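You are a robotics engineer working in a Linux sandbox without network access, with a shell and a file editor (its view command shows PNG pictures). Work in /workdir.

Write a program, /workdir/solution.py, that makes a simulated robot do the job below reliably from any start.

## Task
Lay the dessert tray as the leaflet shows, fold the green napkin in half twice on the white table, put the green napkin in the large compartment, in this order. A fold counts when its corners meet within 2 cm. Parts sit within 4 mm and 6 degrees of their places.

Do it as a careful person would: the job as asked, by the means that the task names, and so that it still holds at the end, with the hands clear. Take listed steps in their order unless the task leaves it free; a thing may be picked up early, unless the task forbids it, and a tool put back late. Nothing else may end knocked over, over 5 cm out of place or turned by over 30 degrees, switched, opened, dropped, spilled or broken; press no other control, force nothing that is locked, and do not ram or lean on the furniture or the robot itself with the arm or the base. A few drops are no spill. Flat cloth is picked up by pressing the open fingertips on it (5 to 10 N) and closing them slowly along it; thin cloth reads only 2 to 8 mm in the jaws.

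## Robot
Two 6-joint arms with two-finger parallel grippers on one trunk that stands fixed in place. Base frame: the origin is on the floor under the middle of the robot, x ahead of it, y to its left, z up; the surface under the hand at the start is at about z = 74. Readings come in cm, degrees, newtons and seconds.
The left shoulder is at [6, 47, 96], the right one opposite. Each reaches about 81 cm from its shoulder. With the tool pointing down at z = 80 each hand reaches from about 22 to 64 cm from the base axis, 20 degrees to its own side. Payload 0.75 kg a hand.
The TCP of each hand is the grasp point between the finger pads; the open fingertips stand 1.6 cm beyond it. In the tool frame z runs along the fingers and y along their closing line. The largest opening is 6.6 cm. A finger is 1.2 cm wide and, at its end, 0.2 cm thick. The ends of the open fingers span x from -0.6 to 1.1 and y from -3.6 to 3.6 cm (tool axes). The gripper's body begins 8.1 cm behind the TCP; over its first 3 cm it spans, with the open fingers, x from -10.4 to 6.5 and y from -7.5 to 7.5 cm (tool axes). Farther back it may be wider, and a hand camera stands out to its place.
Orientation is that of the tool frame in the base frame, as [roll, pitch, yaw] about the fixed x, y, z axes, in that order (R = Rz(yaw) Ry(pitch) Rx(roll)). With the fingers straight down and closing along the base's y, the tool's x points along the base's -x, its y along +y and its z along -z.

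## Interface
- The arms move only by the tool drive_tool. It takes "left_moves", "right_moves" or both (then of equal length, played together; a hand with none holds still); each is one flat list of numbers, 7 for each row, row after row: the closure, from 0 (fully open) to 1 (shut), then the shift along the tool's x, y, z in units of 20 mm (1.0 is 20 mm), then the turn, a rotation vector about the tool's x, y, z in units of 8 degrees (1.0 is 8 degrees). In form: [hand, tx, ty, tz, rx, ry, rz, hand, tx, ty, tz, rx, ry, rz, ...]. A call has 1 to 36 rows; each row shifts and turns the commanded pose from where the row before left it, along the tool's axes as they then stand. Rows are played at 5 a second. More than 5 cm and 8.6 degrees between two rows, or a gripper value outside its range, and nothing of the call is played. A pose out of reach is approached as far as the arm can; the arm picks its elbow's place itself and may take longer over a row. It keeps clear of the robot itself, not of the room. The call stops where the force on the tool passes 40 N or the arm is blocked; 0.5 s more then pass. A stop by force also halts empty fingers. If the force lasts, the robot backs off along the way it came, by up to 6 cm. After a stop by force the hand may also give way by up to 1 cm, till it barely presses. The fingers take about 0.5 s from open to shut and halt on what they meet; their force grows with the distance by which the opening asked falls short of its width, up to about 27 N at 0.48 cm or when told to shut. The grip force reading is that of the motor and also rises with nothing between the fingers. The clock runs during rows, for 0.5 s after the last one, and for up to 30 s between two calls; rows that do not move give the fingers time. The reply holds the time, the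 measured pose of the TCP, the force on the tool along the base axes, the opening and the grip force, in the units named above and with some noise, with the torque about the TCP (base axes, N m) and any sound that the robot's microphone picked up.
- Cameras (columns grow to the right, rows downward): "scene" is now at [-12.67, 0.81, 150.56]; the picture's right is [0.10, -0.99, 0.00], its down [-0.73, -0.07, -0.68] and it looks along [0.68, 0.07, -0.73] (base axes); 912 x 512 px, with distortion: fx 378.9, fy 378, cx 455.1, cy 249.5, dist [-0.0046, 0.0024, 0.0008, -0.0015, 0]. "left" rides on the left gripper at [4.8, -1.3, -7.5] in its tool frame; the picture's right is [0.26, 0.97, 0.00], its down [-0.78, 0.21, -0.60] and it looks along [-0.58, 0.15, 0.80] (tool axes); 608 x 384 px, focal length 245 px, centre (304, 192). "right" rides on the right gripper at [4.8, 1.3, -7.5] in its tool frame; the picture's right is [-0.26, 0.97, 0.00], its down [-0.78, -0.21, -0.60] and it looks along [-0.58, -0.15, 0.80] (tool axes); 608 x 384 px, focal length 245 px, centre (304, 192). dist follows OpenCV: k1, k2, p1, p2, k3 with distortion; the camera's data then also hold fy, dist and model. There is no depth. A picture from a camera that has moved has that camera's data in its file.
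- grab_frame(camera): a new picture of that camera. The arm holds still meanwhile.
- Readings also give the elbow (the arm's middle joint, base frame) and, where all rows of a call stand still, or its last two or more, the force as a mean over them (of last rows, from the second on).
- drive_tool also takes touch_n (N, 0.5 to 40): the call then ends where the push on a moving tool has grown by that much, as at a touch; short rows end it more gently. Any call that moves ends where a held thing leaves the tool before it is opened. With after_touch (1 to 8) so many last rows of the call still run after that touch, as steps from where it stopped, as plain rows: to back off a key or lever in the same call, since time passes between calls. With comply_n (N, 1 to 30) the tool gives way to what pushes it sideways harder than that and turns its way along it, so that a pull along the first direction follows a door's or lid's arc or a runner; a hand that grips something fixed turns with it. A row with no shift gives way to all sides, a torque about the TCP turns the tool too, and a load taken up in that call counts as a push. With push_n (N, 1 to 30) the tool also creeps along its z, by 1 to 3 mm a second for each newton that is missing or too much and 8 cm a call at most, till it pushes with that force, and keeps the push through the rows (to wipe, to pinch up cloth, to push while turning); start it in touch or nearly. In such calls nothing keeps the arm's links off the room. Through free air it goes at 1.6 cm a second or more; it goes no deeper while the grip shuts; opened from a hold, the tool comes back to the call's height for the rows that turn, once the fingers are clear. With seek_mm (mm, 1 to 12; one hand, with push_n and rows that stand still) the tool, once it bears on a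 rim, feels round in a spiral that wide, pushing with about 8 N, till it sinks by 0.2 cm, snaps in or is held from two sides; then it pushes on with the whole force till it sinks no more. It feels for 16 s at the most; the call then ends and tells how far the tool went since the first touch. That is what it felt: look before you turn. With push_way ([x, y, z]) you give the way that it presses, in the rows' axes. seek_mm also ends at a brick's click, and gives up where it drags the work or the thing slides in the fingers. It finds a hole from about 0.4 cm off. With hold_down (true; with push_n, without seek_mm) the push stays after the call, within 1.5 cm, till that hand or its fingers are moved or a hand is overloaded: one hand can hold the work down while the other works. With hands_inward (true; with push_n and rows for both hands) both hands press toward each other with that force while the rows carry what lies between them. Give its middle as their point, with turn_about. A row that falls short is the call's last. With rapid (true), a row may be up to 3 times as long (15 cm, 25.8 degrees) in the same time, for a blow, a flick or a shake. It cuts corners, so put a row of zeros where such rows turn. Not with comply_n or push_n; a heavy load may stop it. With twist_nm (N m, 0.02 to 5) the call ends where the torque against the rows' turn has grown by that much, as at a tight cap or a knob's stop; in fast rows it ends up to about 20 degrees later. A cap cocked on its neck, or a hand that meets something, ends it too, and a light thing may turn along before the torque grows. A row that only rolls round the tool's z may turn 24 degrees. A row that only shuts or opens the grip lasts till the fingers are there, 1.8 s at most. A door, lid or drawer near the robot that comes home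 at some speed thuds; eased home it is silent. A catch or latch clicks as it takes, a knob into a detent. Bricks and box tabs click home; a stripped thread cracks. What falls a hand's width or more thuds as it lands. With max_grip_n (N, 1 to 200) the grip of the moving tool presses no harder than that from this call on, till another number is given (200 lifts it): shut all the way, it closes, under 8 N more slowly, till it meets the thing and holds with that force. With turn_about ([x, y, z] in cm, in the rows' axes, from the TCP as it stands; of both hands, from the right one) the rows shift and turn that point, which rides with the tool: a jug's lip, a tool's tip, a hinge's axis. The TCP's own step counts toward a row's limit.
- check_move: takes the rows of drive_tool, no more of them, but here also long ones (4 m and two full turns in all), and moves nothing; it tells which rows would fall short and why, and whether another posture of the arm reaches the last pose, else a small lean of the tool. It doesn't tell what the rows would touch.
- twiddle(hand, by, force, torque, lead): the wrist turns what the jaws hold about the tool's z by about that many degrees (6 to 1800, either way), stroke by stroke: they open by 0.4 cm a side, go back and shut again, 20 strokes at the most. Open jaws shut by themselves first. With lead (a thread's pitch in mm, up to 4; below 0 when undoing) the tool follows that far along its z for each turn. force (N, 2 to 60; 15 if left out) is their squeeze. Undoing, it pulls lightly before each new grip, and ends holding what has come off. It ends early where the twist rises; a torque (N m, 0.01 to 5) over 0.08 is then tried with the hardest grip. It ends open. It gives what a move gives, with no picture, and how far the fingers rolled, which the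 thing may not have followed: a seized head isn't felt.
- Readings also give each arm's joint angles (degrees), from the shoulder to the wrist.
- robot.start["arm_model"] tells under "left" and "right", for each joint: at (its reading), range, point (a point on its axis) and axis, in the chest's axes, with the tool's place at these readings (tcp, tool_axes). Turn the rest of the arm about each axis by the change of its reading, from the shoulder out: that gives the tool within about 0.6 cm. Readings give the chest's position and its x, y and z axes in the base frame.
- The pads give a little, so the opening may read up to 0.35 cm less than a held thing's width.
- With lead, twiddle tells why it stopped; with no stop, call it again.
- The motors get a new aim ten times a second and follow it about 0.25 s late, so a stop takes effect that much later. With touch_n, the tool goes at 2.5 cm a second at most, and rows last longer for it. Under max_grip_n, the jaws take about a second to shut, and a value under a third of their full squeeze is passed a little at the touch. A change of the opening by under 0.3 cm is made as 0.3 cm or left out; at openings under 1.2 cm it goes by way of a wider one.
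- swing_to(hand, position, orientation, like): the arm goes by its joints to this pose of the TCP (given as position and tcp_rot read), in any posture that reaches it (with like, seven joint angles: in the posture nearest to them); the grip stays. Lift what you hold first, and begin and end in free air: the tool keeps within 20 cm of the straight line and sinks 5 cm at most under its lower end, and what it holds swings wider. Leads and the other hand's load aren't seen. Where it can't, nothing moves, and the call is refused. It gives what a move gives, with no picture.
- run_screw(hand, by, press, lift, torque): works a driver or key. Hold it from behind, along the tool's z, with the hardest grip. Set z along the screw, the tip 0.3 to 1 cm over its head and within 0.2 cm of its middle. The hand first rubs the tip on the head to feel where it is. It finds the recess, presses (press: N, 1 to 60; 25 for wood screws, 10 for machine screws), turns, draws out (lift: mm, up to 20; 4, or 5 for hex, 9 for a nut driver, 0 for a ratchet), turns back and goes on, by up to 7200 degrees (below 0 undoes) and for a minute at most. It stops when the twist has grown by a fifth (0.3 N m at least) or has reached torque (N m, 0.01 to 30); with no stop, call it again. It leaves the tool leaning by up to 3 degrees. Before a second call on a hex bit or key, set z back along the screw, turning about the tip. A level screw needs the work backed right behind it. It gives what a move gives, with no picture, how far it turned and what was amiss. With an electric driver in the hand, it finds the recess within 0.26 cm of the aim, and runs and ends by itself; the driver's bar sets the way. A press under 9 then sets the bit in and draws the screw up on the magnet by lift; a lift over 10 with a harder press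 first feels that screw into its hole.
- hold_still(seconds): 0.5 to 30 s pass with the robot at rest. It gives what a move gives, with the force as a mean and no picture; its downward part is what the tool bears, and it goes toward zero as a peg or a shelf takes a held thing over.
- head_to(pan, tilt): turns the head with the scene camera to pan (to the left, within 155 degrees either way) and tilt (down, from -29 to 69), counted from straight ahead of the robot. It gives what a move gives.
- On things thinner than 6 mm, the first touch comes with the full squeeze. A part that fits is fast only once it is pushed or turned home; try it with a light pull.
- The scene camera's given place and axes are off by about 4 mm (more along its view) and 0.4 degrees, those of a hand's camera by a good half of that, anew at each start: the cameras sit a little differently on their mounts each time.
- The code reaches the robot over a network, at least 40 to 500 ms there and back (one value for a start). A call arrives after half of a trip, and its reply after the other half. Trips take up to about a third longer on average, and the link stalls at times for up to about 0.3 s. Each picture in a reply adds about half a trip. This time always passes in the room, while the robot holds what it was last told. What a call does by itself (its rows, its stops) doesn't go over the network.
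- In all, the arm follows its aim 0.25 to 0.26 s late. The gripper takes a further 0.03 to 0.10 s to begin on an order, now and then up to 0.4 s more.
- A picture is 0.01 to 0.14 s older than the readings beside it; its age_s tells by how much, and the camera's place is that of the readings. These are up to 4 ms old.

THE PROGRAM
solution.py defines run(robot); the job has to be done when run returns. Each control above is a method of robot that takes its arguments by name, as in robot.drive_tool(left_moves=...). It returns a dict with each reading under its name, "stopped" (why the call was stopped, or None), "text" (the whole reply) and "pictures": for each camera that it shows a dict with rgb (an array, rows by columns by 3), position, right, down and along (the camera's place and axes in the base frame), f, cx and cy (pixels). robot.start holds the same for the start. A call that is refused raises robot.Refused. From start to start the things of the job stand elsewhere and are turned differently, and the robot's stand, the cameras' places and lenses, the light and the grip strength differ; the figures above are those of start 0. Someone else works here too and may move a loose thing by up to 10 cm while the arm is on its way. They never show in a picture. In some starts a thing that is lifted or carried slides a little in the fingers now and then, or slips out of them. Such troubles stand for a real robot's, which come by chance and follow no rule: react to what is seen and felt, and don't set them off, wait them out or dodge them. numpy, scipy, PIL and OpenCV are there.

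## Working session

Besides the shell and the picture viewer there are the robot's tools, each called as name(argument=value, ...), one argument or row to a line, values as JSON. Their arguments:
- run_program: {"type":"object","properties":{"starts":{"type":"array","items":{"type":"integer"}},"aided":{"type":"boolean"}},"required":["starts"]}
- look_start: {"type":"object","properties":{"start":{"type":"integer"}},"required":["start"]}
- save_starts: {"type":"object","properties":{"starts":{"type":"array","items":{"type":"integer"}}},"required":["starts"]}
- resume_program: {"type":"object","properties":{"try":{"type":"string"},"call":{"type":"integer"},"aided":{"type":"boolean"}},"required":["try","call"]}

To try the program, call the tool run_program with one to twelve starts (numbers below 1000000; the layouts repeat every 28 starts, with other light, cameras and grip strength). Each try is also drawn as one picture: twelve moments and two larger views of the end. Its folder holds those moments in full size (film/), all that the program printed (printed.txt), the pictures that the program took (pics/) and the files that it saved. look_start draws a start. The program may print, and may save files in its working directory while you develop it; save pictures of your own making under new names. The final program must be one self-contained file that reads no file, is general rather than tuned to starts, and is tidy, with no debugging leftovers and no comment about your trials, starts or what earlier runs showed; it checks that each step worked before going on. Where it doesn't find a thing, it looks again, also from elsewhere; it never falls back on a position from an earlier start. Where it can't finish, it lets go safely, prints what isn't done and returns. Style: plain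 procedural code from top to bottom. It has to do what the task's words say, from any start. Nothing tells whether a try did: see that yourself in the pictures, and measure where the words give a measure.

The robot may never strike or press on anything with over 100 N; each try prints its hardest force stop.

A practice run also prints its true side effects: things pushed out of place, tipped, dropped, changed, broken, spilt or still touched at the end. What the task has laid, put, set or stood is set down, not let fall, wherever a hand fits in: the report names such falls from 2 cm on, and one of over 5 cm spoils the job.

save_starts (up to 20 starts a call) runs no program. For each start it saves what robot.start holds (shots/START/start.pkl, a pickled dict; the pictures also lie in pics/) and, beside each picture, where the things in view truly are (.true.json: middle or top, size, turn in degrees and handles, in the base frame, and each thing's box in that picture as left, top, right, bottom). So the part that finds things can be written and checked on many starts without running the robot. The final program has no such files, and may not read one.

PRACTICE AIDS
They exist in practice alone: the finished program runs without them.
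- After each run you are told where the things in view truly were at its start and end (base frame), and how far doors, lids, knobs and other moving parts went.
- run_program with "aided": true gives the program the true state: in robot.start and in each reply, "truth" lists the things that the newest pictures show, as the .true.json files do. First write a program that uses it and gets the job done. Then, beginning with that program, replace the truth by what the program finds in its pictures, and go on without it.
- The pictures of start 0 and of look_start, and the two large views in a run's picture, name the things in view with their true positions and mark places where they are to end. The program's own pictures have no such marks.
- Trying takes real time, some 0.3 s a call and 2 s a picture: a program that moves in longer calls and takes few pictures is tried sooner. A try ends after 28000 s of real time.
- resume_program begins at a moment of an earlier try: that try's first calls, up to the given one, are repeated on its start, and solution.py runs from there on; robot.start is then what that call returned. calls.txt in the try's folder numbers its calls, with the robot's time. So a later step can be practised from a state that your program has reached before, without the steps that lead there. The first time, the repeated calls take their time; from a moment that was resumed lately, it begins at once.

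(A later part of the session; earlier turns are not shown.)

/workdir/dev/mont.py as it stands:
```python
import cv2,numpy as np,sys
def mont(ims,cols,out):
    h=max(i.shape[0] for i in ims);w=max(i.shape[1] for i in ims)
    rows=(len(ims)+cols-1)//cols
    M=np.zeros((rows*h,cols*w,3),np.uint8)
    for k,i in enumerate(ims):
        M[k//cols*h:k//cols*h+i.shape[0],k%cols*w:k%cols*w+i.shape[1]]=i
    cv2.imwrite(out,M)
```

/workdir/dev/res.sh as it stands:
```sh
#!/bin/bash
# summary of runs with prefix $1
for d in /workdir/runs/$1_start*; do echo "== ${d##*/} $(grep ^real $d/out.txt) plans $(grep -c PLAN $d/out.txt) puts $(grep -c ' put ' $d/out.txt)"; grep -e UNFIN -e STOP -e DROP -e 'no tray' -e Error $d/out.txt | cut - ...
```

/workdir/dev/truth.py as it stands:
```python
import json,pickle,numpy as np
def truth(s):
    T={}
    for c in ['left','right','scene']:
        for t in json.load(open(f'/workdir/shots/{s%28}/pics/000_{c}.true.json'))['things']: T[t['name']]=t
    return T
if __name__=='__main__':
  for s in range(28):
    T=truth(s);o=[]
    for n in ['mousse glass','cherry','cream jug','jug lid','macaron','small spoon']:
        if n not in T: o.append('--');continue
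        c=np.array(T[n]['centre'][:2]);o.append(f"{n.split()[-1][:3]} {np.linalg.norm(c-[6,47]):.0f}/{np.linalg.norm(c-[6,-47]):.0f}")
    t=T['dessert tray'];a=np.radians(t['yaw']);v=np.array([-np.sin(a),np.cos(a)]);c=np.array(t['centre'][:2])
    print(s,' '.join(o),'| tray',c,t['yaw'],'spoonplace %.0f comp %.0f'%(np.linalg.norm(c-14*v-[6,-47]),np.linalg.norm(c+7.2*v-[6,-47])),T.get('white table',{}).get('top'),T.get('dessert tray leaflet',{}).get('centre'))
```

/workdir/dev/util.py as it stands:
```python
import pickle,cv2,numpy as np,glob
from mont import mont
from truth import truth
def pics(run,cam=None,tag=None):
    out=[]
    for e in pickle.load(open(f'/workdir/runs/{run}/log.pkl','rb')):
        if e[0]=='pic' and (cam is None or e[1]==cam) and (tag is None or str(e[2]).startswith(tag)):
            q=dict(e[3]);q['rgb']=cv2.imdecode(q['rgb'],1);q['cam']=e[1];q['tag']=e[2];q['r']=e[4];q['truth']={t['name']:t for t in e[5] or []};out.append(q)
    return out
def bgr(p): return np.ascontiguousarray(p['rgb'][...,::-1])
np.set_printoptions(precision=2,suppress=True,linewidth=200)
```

run_program(
  starts=[4,5,23,15,17,13],
  aided=true,
)

```text
start 4: the program ran to its end; ended at 634 s after 465 calls; force stops 0; side effects: none; picture: runs/012_start4/film.png
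truly, at the start (base frame, cm): dessert tray middle [52.4, -30.1, 75.0], turned 178.0 degrees; mousse glass middle [46.7, 3.4, 77.2], turned 30.0 degrees; cherry middle [56.5, 7.9, 75.0], turned -48.0 degrees; cream jug middle [63.8, -3.2, 76.5], turned -75.0 degrees; jug lid middle [65.8, 10.7, 75.3], turned -36.0 degrees; macaron middle [37.2, 9.6, 75.0], turned 84.0 degrees; small spoon middle [38.9, -1.7, 74.5], turned -95.0 degrees; green napkin middle [58.4, 29.5, 76.5], its own corners [[62.8, 28.7, 74.0], [59.6, 20.1, 74.7], [55.7, 26.5, 78.6], [56.0, 42.4, 74.1]], 18% lying open; white table top [62.5, 10.0, 74.0], turned -90.0 degrees; large compartment top [52.1, -37.4, 74.5], turned 178.0 degrees
truly, at the end (base frame, cm): dessert tray middle [52.4, -30.1, 75.0], turned 178.0 degrees; mousse glass middle [59.6, -21.8, 77.8], turned -1.0 degrees; cherry middle [59.6, -21.8, 81.1], turned -18.0 degrees; cream jug middle [52.1, -21.6, 77.1], turned 177.0 degrees; jug lid middle [52.1, -21.6, 80.1], turned -7.0 degrees; macaron middle [45.2, -21.4, 75.6], turned -6.0 degrees; small spoon middle [52.8, -15.2, 75.1], turned 177.0 degrees; green napkin middle [58.4, 29.5, 76.5], its own corners [[62.8, 28.7, 74.0], [59.6, 20.1, 74.7], [55.7, 26.5, 78.6], [56.0, 42.4, 74.1]], 18% lying open; white table top [62.5, 10.0, 74.0], turned -90.0 degrees; large compartment top [52.1, -37.4, 74.5], turned 178.0 degrees

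start 5: the program ran to its end; ended at 552 s after 376 calls; force stops 0; side effects: none; picture: runs/012_start5/film.png
truly, at the start (base frame, cm): dessert tray middle [57.8, -28.3, 75.0], turned 75.0 degrees; mousse glass middle [38.1, 0.0, 77.2], turned -117.0 degrees; cherry middle [53.2, -8.0, 75.0], turned -3.0 degrees; cream jug middle [48.7, 4.9, 76.5], turned -57.0 degrees; jug lid middle [41.8, 10.9, 75.3], turned -10.0 degrees; macaron middle [37.3, -8.0, 75.0], turned -42.0 degrees; small spoon middle [25.5, 1.1, 74.5], turned 124.0 degrees; green napkin middle [46.5, 28.4, 76.2], its own corners [[50.8, 26.1, 74.1], [45.1, 19.0, 74.1], [39.9, 27.9, 74.1], [50.4, 42.4, 74.1]], 20% lying open; white table top [52.5, 10.0, 74.0], turned -90.0 degrees; large compartment top [50.8, -26.5, 74.5], turned 75.0 degrees
truly, at the end (base frame, cm): dessert tray middle [57.6, -28.5, 75.0], turned 75.0 degrees; mousse glass middle [63.9, -37.6, 77.8], turned 168.0 degrees; cherry middle [63.7, -37.4, 81.1], turned -63.0 degrees; cream jug middle [65.8, -30.2, 77.1], turned 74.0 degrees; jug lid middle [65.7, -30.2, 80.1], turned -69.0 degrees; macaron middle [67.9, -23.5, 75.6], turned 137.0 degrees; small spoon middle [72.0, -32.7, 75.1], turned 74.0 degrees; green napkin middle [46.5, 28.4, 76.2], its own corners [[50.8, 26.1, 74.1], [45.1, 19.0, 74.1], [39.9, 27.9, 74.1], [50.4, 42.4, 74.1]], 20% lying open; white table top [52.5, 10.0, 74.0], turned -90.0 degrees; large compartment top [50.6, -26.6, 74.5], turned 75.0 degrees
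truly, parts that move: light switch rocker turns from -7 (shut) to 7 (open) degrees: 7 at the start, 7 to 7 on the way, 7 at the end

start 23: the program ran to its end; ended at 411 s after 279 calls; force stops 0; side effects: none; picture: runs/012_start23/film.png
truly, at the start (base frame, cm): dessert tray middle [58.2, -38.3, 75.0], turned 80.0 degrees; mousse glass middle [36.9, -15.8, 77.2], turned 90.0 degrees; cherry middle [43.6, -9.2, 75.0], turned 107.0 degrees; cream jug middle [54.9, -18.6, 76.5], turned -154.0 degrees; jug lid middle [59.9, -10.6, 75.3], turned 75.0 degrees; macaron middle [57.0, -3.2, 75.0], turned 27.0 degrees; small spoon middle [25.1, -19.7, 74.5], turned -113.0 degrees; green napkin middle [51.0, 19.8, 76.0], its own corners [[55.7, 14.7, 74.1], [48.9, 8.7, 75.7], [44.3, 25.9, 77.4], [58.0, 29.0, 74.1]], 19% lying open; white table top [52.5, 0.0, 74.0], turned -90.0 degrees; large compartment top [51.1, -37.1, 74.5], turned 80.0 degrees; dessert tray leaflet middle [74.3, 7.5, 87.3], turned -90.0 degrees
truly, at the end (base frame, cm): dessert tray middle [48.3, -36.7, 75.0], turned 80.0 degrees; mousse glass middle [55.6, -45.0, 77.8], turned -56.0 degrees; cherry middle [55.5, -45.2, 81.1], turned 142.0 degrees; cream jug middle [56.8, -37.7, 77.1], turned 81.0 degrees; jug lid middle [56.9, -37.7, 80.1], turned 20.0 degrees; macaron middle [57.9, -30.8, 75.6], turned -103.0 degrees; small spoon middle [63.0, -39.3, 75.1], turned 79.0 degrees; green napkin middle [51.0, 19.8, 76.0], its own corners [[55.7, 14.7, 74.1], [48.9, 8.7, 75.7], [44.3, 25.9, 77.4], [58.0, 29.0, 74.1]], 19% lying open; white table top [52.5, 0.0, 74.0], turned -90.0 degrees; large compartment top [41.2, -35.5, 74.5], turned 80.0 degrees
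truly, parts that move: light switch rocker turns from -7 (shut) to 7 (open) degrees: 7 at the start, 7 to 7 on the way, 7 at the end

start 15: the program ran to its end; ended at 601 s after 453 calls; force stops 0; side effects: none; picture: runs/012_start15/film.png
truly, at the start (base frame, cm): dessert tray middle [39.2, -25.6, 75.0], turned -177.0 degrees; mousse glass middle [51.5, 13.6, 77.2], turned 30.0 degrees; cherry middle [61.7, 6.6, 75.0], turned 65.0 degrees; cream jug middle [40.9, 18.0, 76.5], turned 88.0 degrees; jug lid middle [60.1, -5.4, 75.3], turned 32.0 degrees; macaron middle [43.4, 6.3, 75.0], turned 53.0 degrees; small spoon middle [32.0, 1.0, 74.5], turned -65.0 degrees; green napkin middle [52.6, 36.3, 76.5], its own corners [[57.1, 36.0, 74.1], [56.6, 26.3, 74.6], [51.7, 30.5, 77.9], [48.8, 49.0, 74.1]], 19% lying open; large compartment top [39.5, -32.8, 74.5], turned -177.0 degrees
truly, at the end (base frame, cm): dessert tray middle [39.2, -25.6, 75.0], turned -177.0 degrees; mousse glass middle [45.7, -16.8, 77.8], turned 4.0 degrees; cherry middle [45.6, -17.0, 81.1], turned -21.0 degrees; cream jug middle [38.2, -17.1, 77.1], turned -178.0 degrees; jug lid middle [38.1, -17.0, 80.1], turned -24.0 degrees; macaron middle [31.4, -17.5, 75.6], turned -20.0 degrees; small spoon middle [38.7, -10.5, 75.1], turned -178.0 degrees; green napkin middle [52.6, 36.3, 76.5], its own corners [[57.1, 36.0, 74.1], [56.6, 26.3, 74.6], [51.7, 30.5, 77.9], [48.8, 49.0, 74.1]], 19% lying open; white table top [57.5, 15.0, 74.0], turned -90.0 degrees; large compartment top [39.5, -32.8, 74.5], turned -177.0 degrees

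start 17: the program ran to its end; ended at 860 s after 506 calls; force stops 0; side effects: none; picture: runs/012_start17/film.png
truly, at the start (base frame, cm): dessert tray middle [55.3, -23.9, 75.0], turned -102.0 degrees; mousse glass middle [59.4, -3.7, 77.2], turned 20.0 degrees; cherry middle [62.2, 9.9, 75.0], turned 58.0 degrees; cream jug middle [49.5, -0.5, 76.5], turned 26.0 degrees; jug lid middle [53.8, 17.8, 75.3], turned 37.0 degrees; macaron middle [40.8, 14.8, 75.0], turned 160.0 degrees; small spoon middle [34.4, 1.0, 74.5], turned -145.0 degrees; green napkin middle [56.1, 34.4, 76.1], its own corners [[60.9, 31.5, 74.1], [54.0, 25.0, 74.4], [50.1, 30.8, 76.0], [64.8, 43.4, 74.1]], 21% lying open; white table top [57.5, 15.0, 74.0], turned -90.0 degrees; large compartment top [62.4, -25.4, 74.5], turned -102.0 degrees; dessert tray leaflet middle [76.0, 17.2, 87.3], turned -89.0 degrees
truly, at the end (base frame, cm): dessert tray middle [55.3, -23.9, 75.0], turned -102.0 degrees; mousse glass middle [48.4, -15.3, 77.8], turned -51.0 degrees; cherry middle [48.5, -15.1, 81.1], turned -43.0 degrees; cream jug middle [46.9, -22.6, 77.1], turned -104.0 degrees; jug lid middle [46.9, -22.6, 80.1], turned -81.0 degrees; macaron middle [45.5, -29.4, 75.6], turned -17.0 degrees; small spoon middle [40.6, -20.7, 75.1], turned -102.0 degrees; green napkin middle [56.1, 34.4, 76.1], its own corners [[60.9, 31.5, 74.1], [54.0, 25.0, 74.4], [50.1, 30.8, 76.0], [64.8, 43.4, 74.1]], 21% lying open; white table top [57.5, 15.0, 74.0], turned -90.0 degrees; large compartment top [62.4, -25.4, 74.5], turned -102.0 degrees
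truly, parts that move: light switch rocker turns from -7 (shut) to 7 (open) degrees: 7 at the start, 7 to 7 on the way, 7 at the end

start 13: the program ran to its end; ended at 463 s after 351 calls; force stops 0; side effects: none; picture: runs/012_start13/film.png
truly, at the start (base frame, cm): dessert tray middle [61.4, -30.6, 75.0], turned -91.0 degrees; mousse glass middle [41.7, 4.1, 77.2], turned 146.0 degrees; cherry middle [44.0, -3.8, 75.0], turned -116.0 degrees; cream jug middle [51.9, -4.7, 76.5], turned -53.0 degrees; jug lid middle [50.0, 2.2, 75.3], turned 180.0 degrees; macaron middle [60.2, -2.6, 75.0], turned -1.0 degrees; small spoon middle [35.1, -12.7, 74.5], turned 85.0 degrees; green napkin middle [45.9, 25.6, 76.6], its own corners [[51.9, 21.0, 74.1], [44.6, 14.7, 74.1], [37.7, 24.3, 76.3], [50.0, 39.3, 75.6]], 20% lying open; white table top [57.5, 5.0, 74.0], turned -90.0 degrees; large compartment top [68.7, -30.7, 74.5], turned -91.0 degrees
truly, at the end (base frame, cm): dessert tray middle [61.2, -30.5, 75.0], turned -91.0 degrees; mousse glass middle [52.9, -23.2, 77.8], turned 55.0 degrees; cherry middle [52.8, -23.4, 81.1], turned -133.0 degrees; cream jug middle [52.8, -30.9, 77.1], turned -92.0 degrees; jug lid middle [52.8, -30.9, 80.1], turned -2.0 degrees; macaron middle [52.7, -37.7, 75.6], turned 13.0 degrees; small spoon middle [46.3, -30.0, 75.1], turned -91.0 degrees; green napkin middle [45.9, 25.6, 76.6], its own corners [[51.9, 21.0, 74.1], [44.6, 14.7, 74.1], [37.7, 24.3, 76.3], [50.0, 39.3, 75.6]], 20% lying open; white table top [57.5, 5.0, 74.0], turned -90.0 degrees; large compartment top [68.5, -30.7, 74.5], turned -91.0 degrees
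truly, parts that move: light switch rocker turns from -7 (shut) to 7 (open) degrees: 7 at the start, 7 to 7 on the way, 7 at the end
```

```bash
cd /workdir/dev; ./res.sh 012
```

```text
== 012_start13 real 514 plans 9 puts 24
ass -2,1|rry 0,-0|jug 0,1 y-1|lid 0,1|ron -1,1|oon -2,1 y0|
== 012_start15 real 619 plans 10 puts 30
ass 0,1|rry 2,3|jug 1,-0 y-1|lid 1,-1|ron -0,0|oon -3,-1 y-1|
== 012_start17 real 832 plans 12 puts 39
ass 0,-0|rry -2,0|jug -0,0 y-2|lid -0,0|ron 0,1|oon -1,-0 y0|
== 012_start23 real 441 plans 6 puts 18
ass 1,-1|rry -1,-0|jug -0,-0 y1|lid 0,-1|ron 1,1|oon -0,1 y-1|
== 012_start4 real 672 plans 10 puts 33
ass 1,-0|rry 1,-0|jug 1,0 y-1|lid 1,0|ron 1,1|oon 1,1 y-1|
== 012_start5 real 570 plans 9 puts 24
ass -2,1|rry -0,3|jug -0,2 y-1|lid -0,3|ron 1,-1|oon -3,0 y-1|
```

```bash
cd /workdir/dev
cat x1.py; python - <<'E'
from util import *
P=pics('005_start0');print([(p['cam'],p['tag']) for p in P])
ims=[]
for r in ('005_start0','005_start5','005_start8'):
    P=[p for p in pics(r) if p['cam']=='scene']
    print(len(P));ims+=[cv2.resize(bgr(p)[60:400,220:620],(450,382)) for p in [P[0],P[1],P[len(P)//2],P[-1]]]
mont(ims,4,'a.png')
E
```

```text
def main(robot):
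    S.update(robot=robot,reply=robot.start,error={h:np.zeros(12) for h in SIDE},lead={h:np.zeros(6) for h in SIDE},lag={h:JOINT_LAG.copy() for h in SIDE},closure={h:0. for h in SIDE})
    T=L.truth
    def look(c,tag): L.tag=tag;robot.grab_frame(camera=c)
    park('left','right');S['reply']=robot.head_to(pan=0,tilt=50);look('scene','s')
    def aim(h,c,R,d,ray=(-.40,-.11,.91)):
        m=np.array([1,-SIDE[h],1]);return c-R@((np.array([4.8,1.3,-7.5])+d*np.array(ray))*m)
    def goto(h,p,R,tag,over=None):
        if ease(h,p,R)<0: print('skip',tag,p);return
        w=way(h,p,R)
        if over: p0,R0=tcp(h);w=[(at(q,max(over,q[2])),Q) for q,Q in [(p0,R0)]+w]+[(p,R)]
        move({h:w},rest=1);e=tcp(h)[0]-p;n=L.n;settle({h:(p,R)});print(tag,p,e,L.n-n,tcp(h)[0]-p,S['lag'][h]);look(h,tag)
    t=T['dessert tray'];c=np.array(t['centre'])+rot_z(t['yaw'])@[0,-6,0]
    h='right';az=bearing(h,c)
    for dy,lean,d in [(0,0,30),(70,15,26),(140,0,26),(0,25,28),(-70,0,26),(-140,20,26)]:
        for l in (lean,lean+15,lean+30):
            R=tool_axes(az+dy,l,az);p=aim(h,c,R,d)
            if ease(h,p,R)>0 and (p[0]<52 or p[1]<-30): goto(h,p,R,'cal');break
    def parts(h):
        for n in ['mousse glass','cherry','cream jug','jug lid','macaron','small spoon']:
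            c=np.array(T[n]['centre']);az=bearing(h,c)
            if norm((c-shoulder(h))[:2])>62: continue
            for dy,lean,d,ray in [(0,0,17,(-.4,-.1,.91)),(40,10,22,(-.75,-.15,.64)),(-50,10,22,(-.75,-.15,.64))]:
                R=tool_axes(az+dy,lean,az);p=aim(h,c,R,d,ray);p[2]=max(p[2],83.5)
                if p[0]>27: goto(h,p,R,n)
    parts(h);park(h)
    h='left'
    for p,lean,roll in [([45,30,100],30,0),([36,3,95],0,0),([42,-3,95],35,0),([40,-2,98],35,50),([32,-8,98],35,-50),([32,-8,98],40,-110)]:
        p=np.array(p,float);y=heading(c-p);goto(h,p,tool_axes(y+roll,lean,y),'cal')
    parts(h)
    lf=T['dessert tray leaflet'];Z=rot_z(lf['yaw']+90);c0=at(lf['centre'],74)
    for h,items in(('left',[(13,13),(0,13),(0,4),(13,4)]),('right',[(-12.5,3)]*3)):
        park('left') if h=='right' else 0
        for k,(y,z) in enumerate(items):
            c=c0+Z@[-9.6+z*.53,y+k*.13,z];R=tool_axes(lf['yaw']+90-SIDE[h]*20,32);p=aim(h,c,R,13,(-.5,-.15,.85));p[2]=max(p[2],77.5)
            for b in range(12):
                if ease(h,p,R)<0: p=p-unit(at(p-shoulder(h),0))
            goto(h,p-[4,0,-6],R,'leaf0',88);goto(h,p,R,'leaf');move({h:[(p-[4,0,-6],R)]})
    park('right')
    h='left';goto(h,np.array([35,55,84.]),tool_axes(0),'f')
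    for o in (5.5,4,2.5,1.2,0): set_jaws([h],o);look(h,'f')
[('scene', 'start'), ('left', 'above'), ('left', 'shut'), ('scene', 'hang'), ('left', 'hang'), ('scene', 'start'), ('left', 'above'), ('left', 'shut'), ('scene', 'hang'), ('left', 'hang'), ('scene', 'end')]
5
5
5
```

View /workdir/dev/a.png

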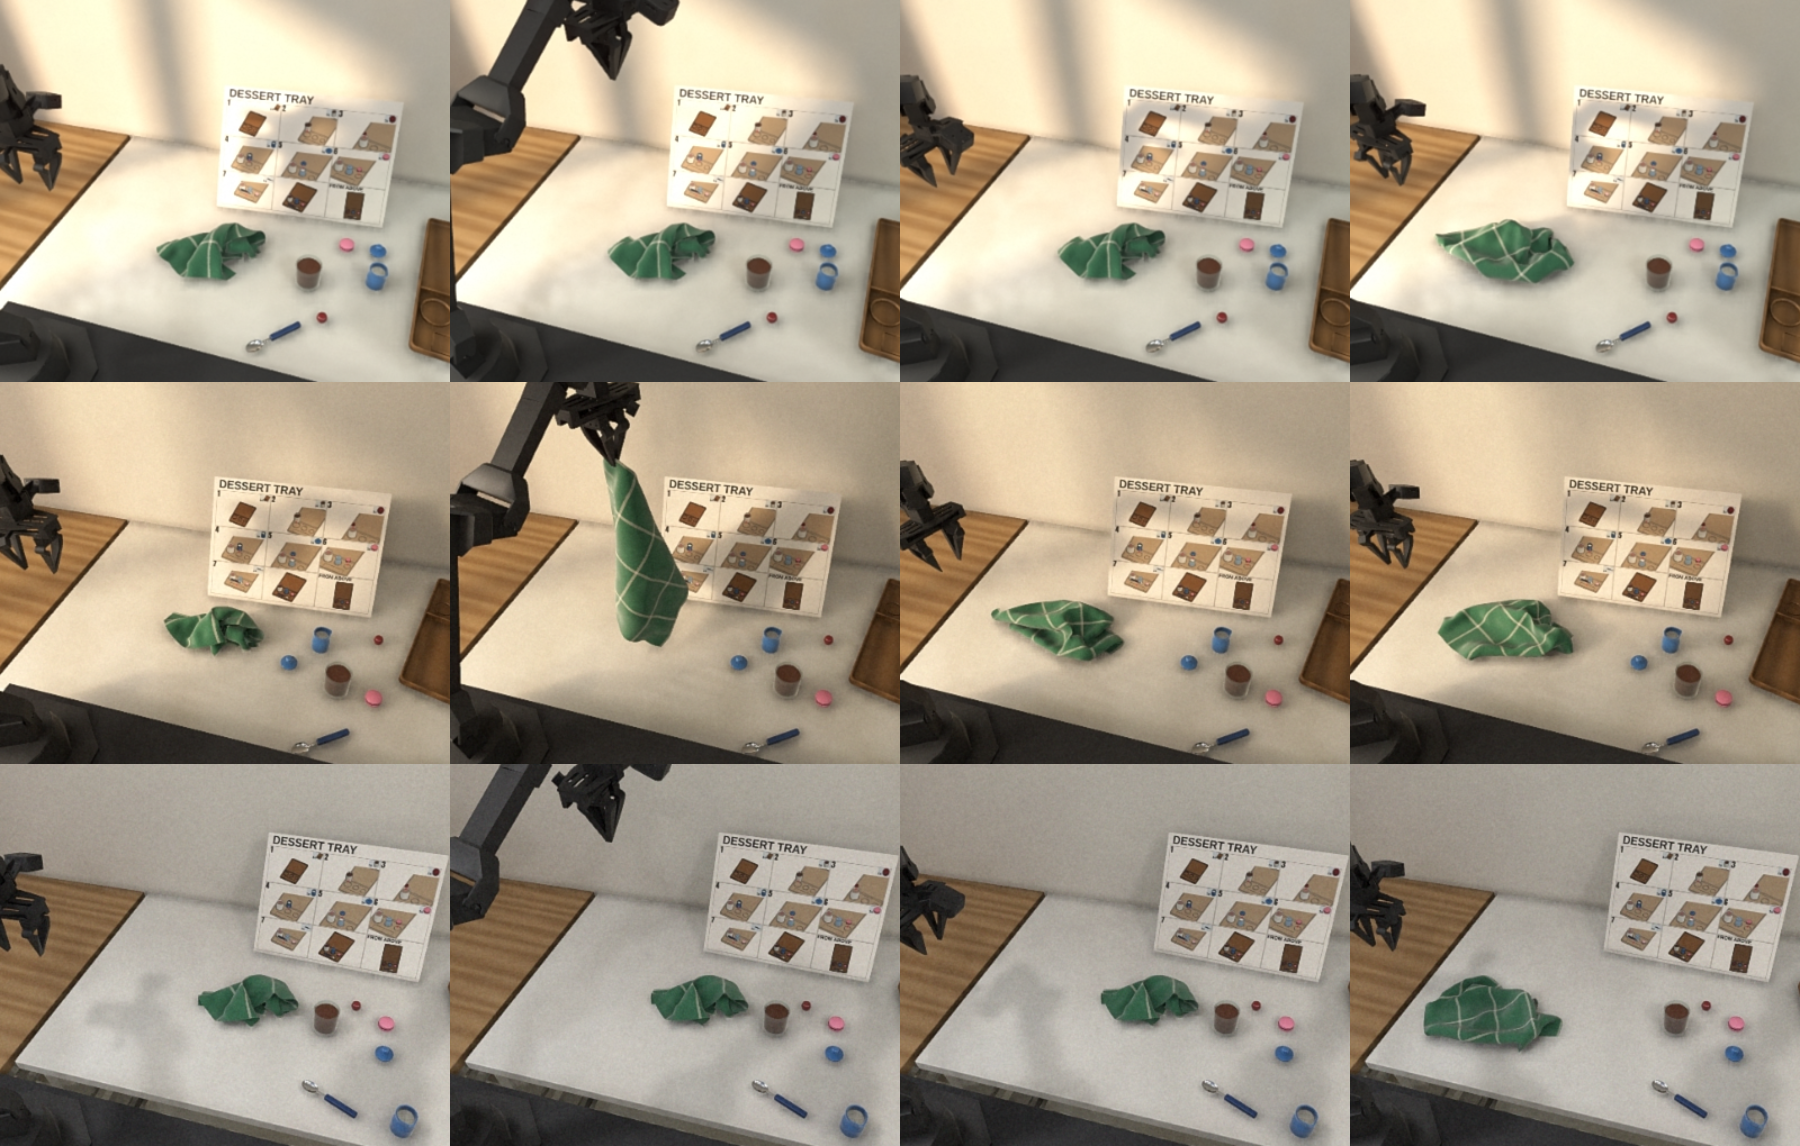

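```bash
cd /workdir/dev; python - <<'E'
from util import *
ims=[]
for r,k in (('005_start0',3),('005_start5',0),('005_start8',3)):
    P=[p for p in pics(r) if p['cam']=='left']
    ims+=[bgr(p) for p in P[k:k+3]]
mont(ims,3,'a.png')
print(P[0]['truth']['green napkin'])
E
python -c "import mujoco; print(mujoco.__version__)"; pip list 2>/dev/null | head -40; nproc; free -g
```

```text
{'name': 'green napkin', 'centre': [53.2, 22.6, 76.3], 'corners': [[45.6, 29.7, 74.4], [52.0, 12.5, 76.1], [57.7, 16.0, 76.1], [54.0, 35.7, 74.1]], 'top_z': 80.9, 'own_corners': [[57.7, 21.4, 74.0], [53.4, 13.6, 74.1], [46.7, 21.0, 74.1], [54.0, 35.7, 74.1]], 'lies_open': 0.19}
3.10.0
2
               total        used        free      shared  buff/cache   available
Mem:               3           0           3           0           0           3
Swap:              0           0           0
```

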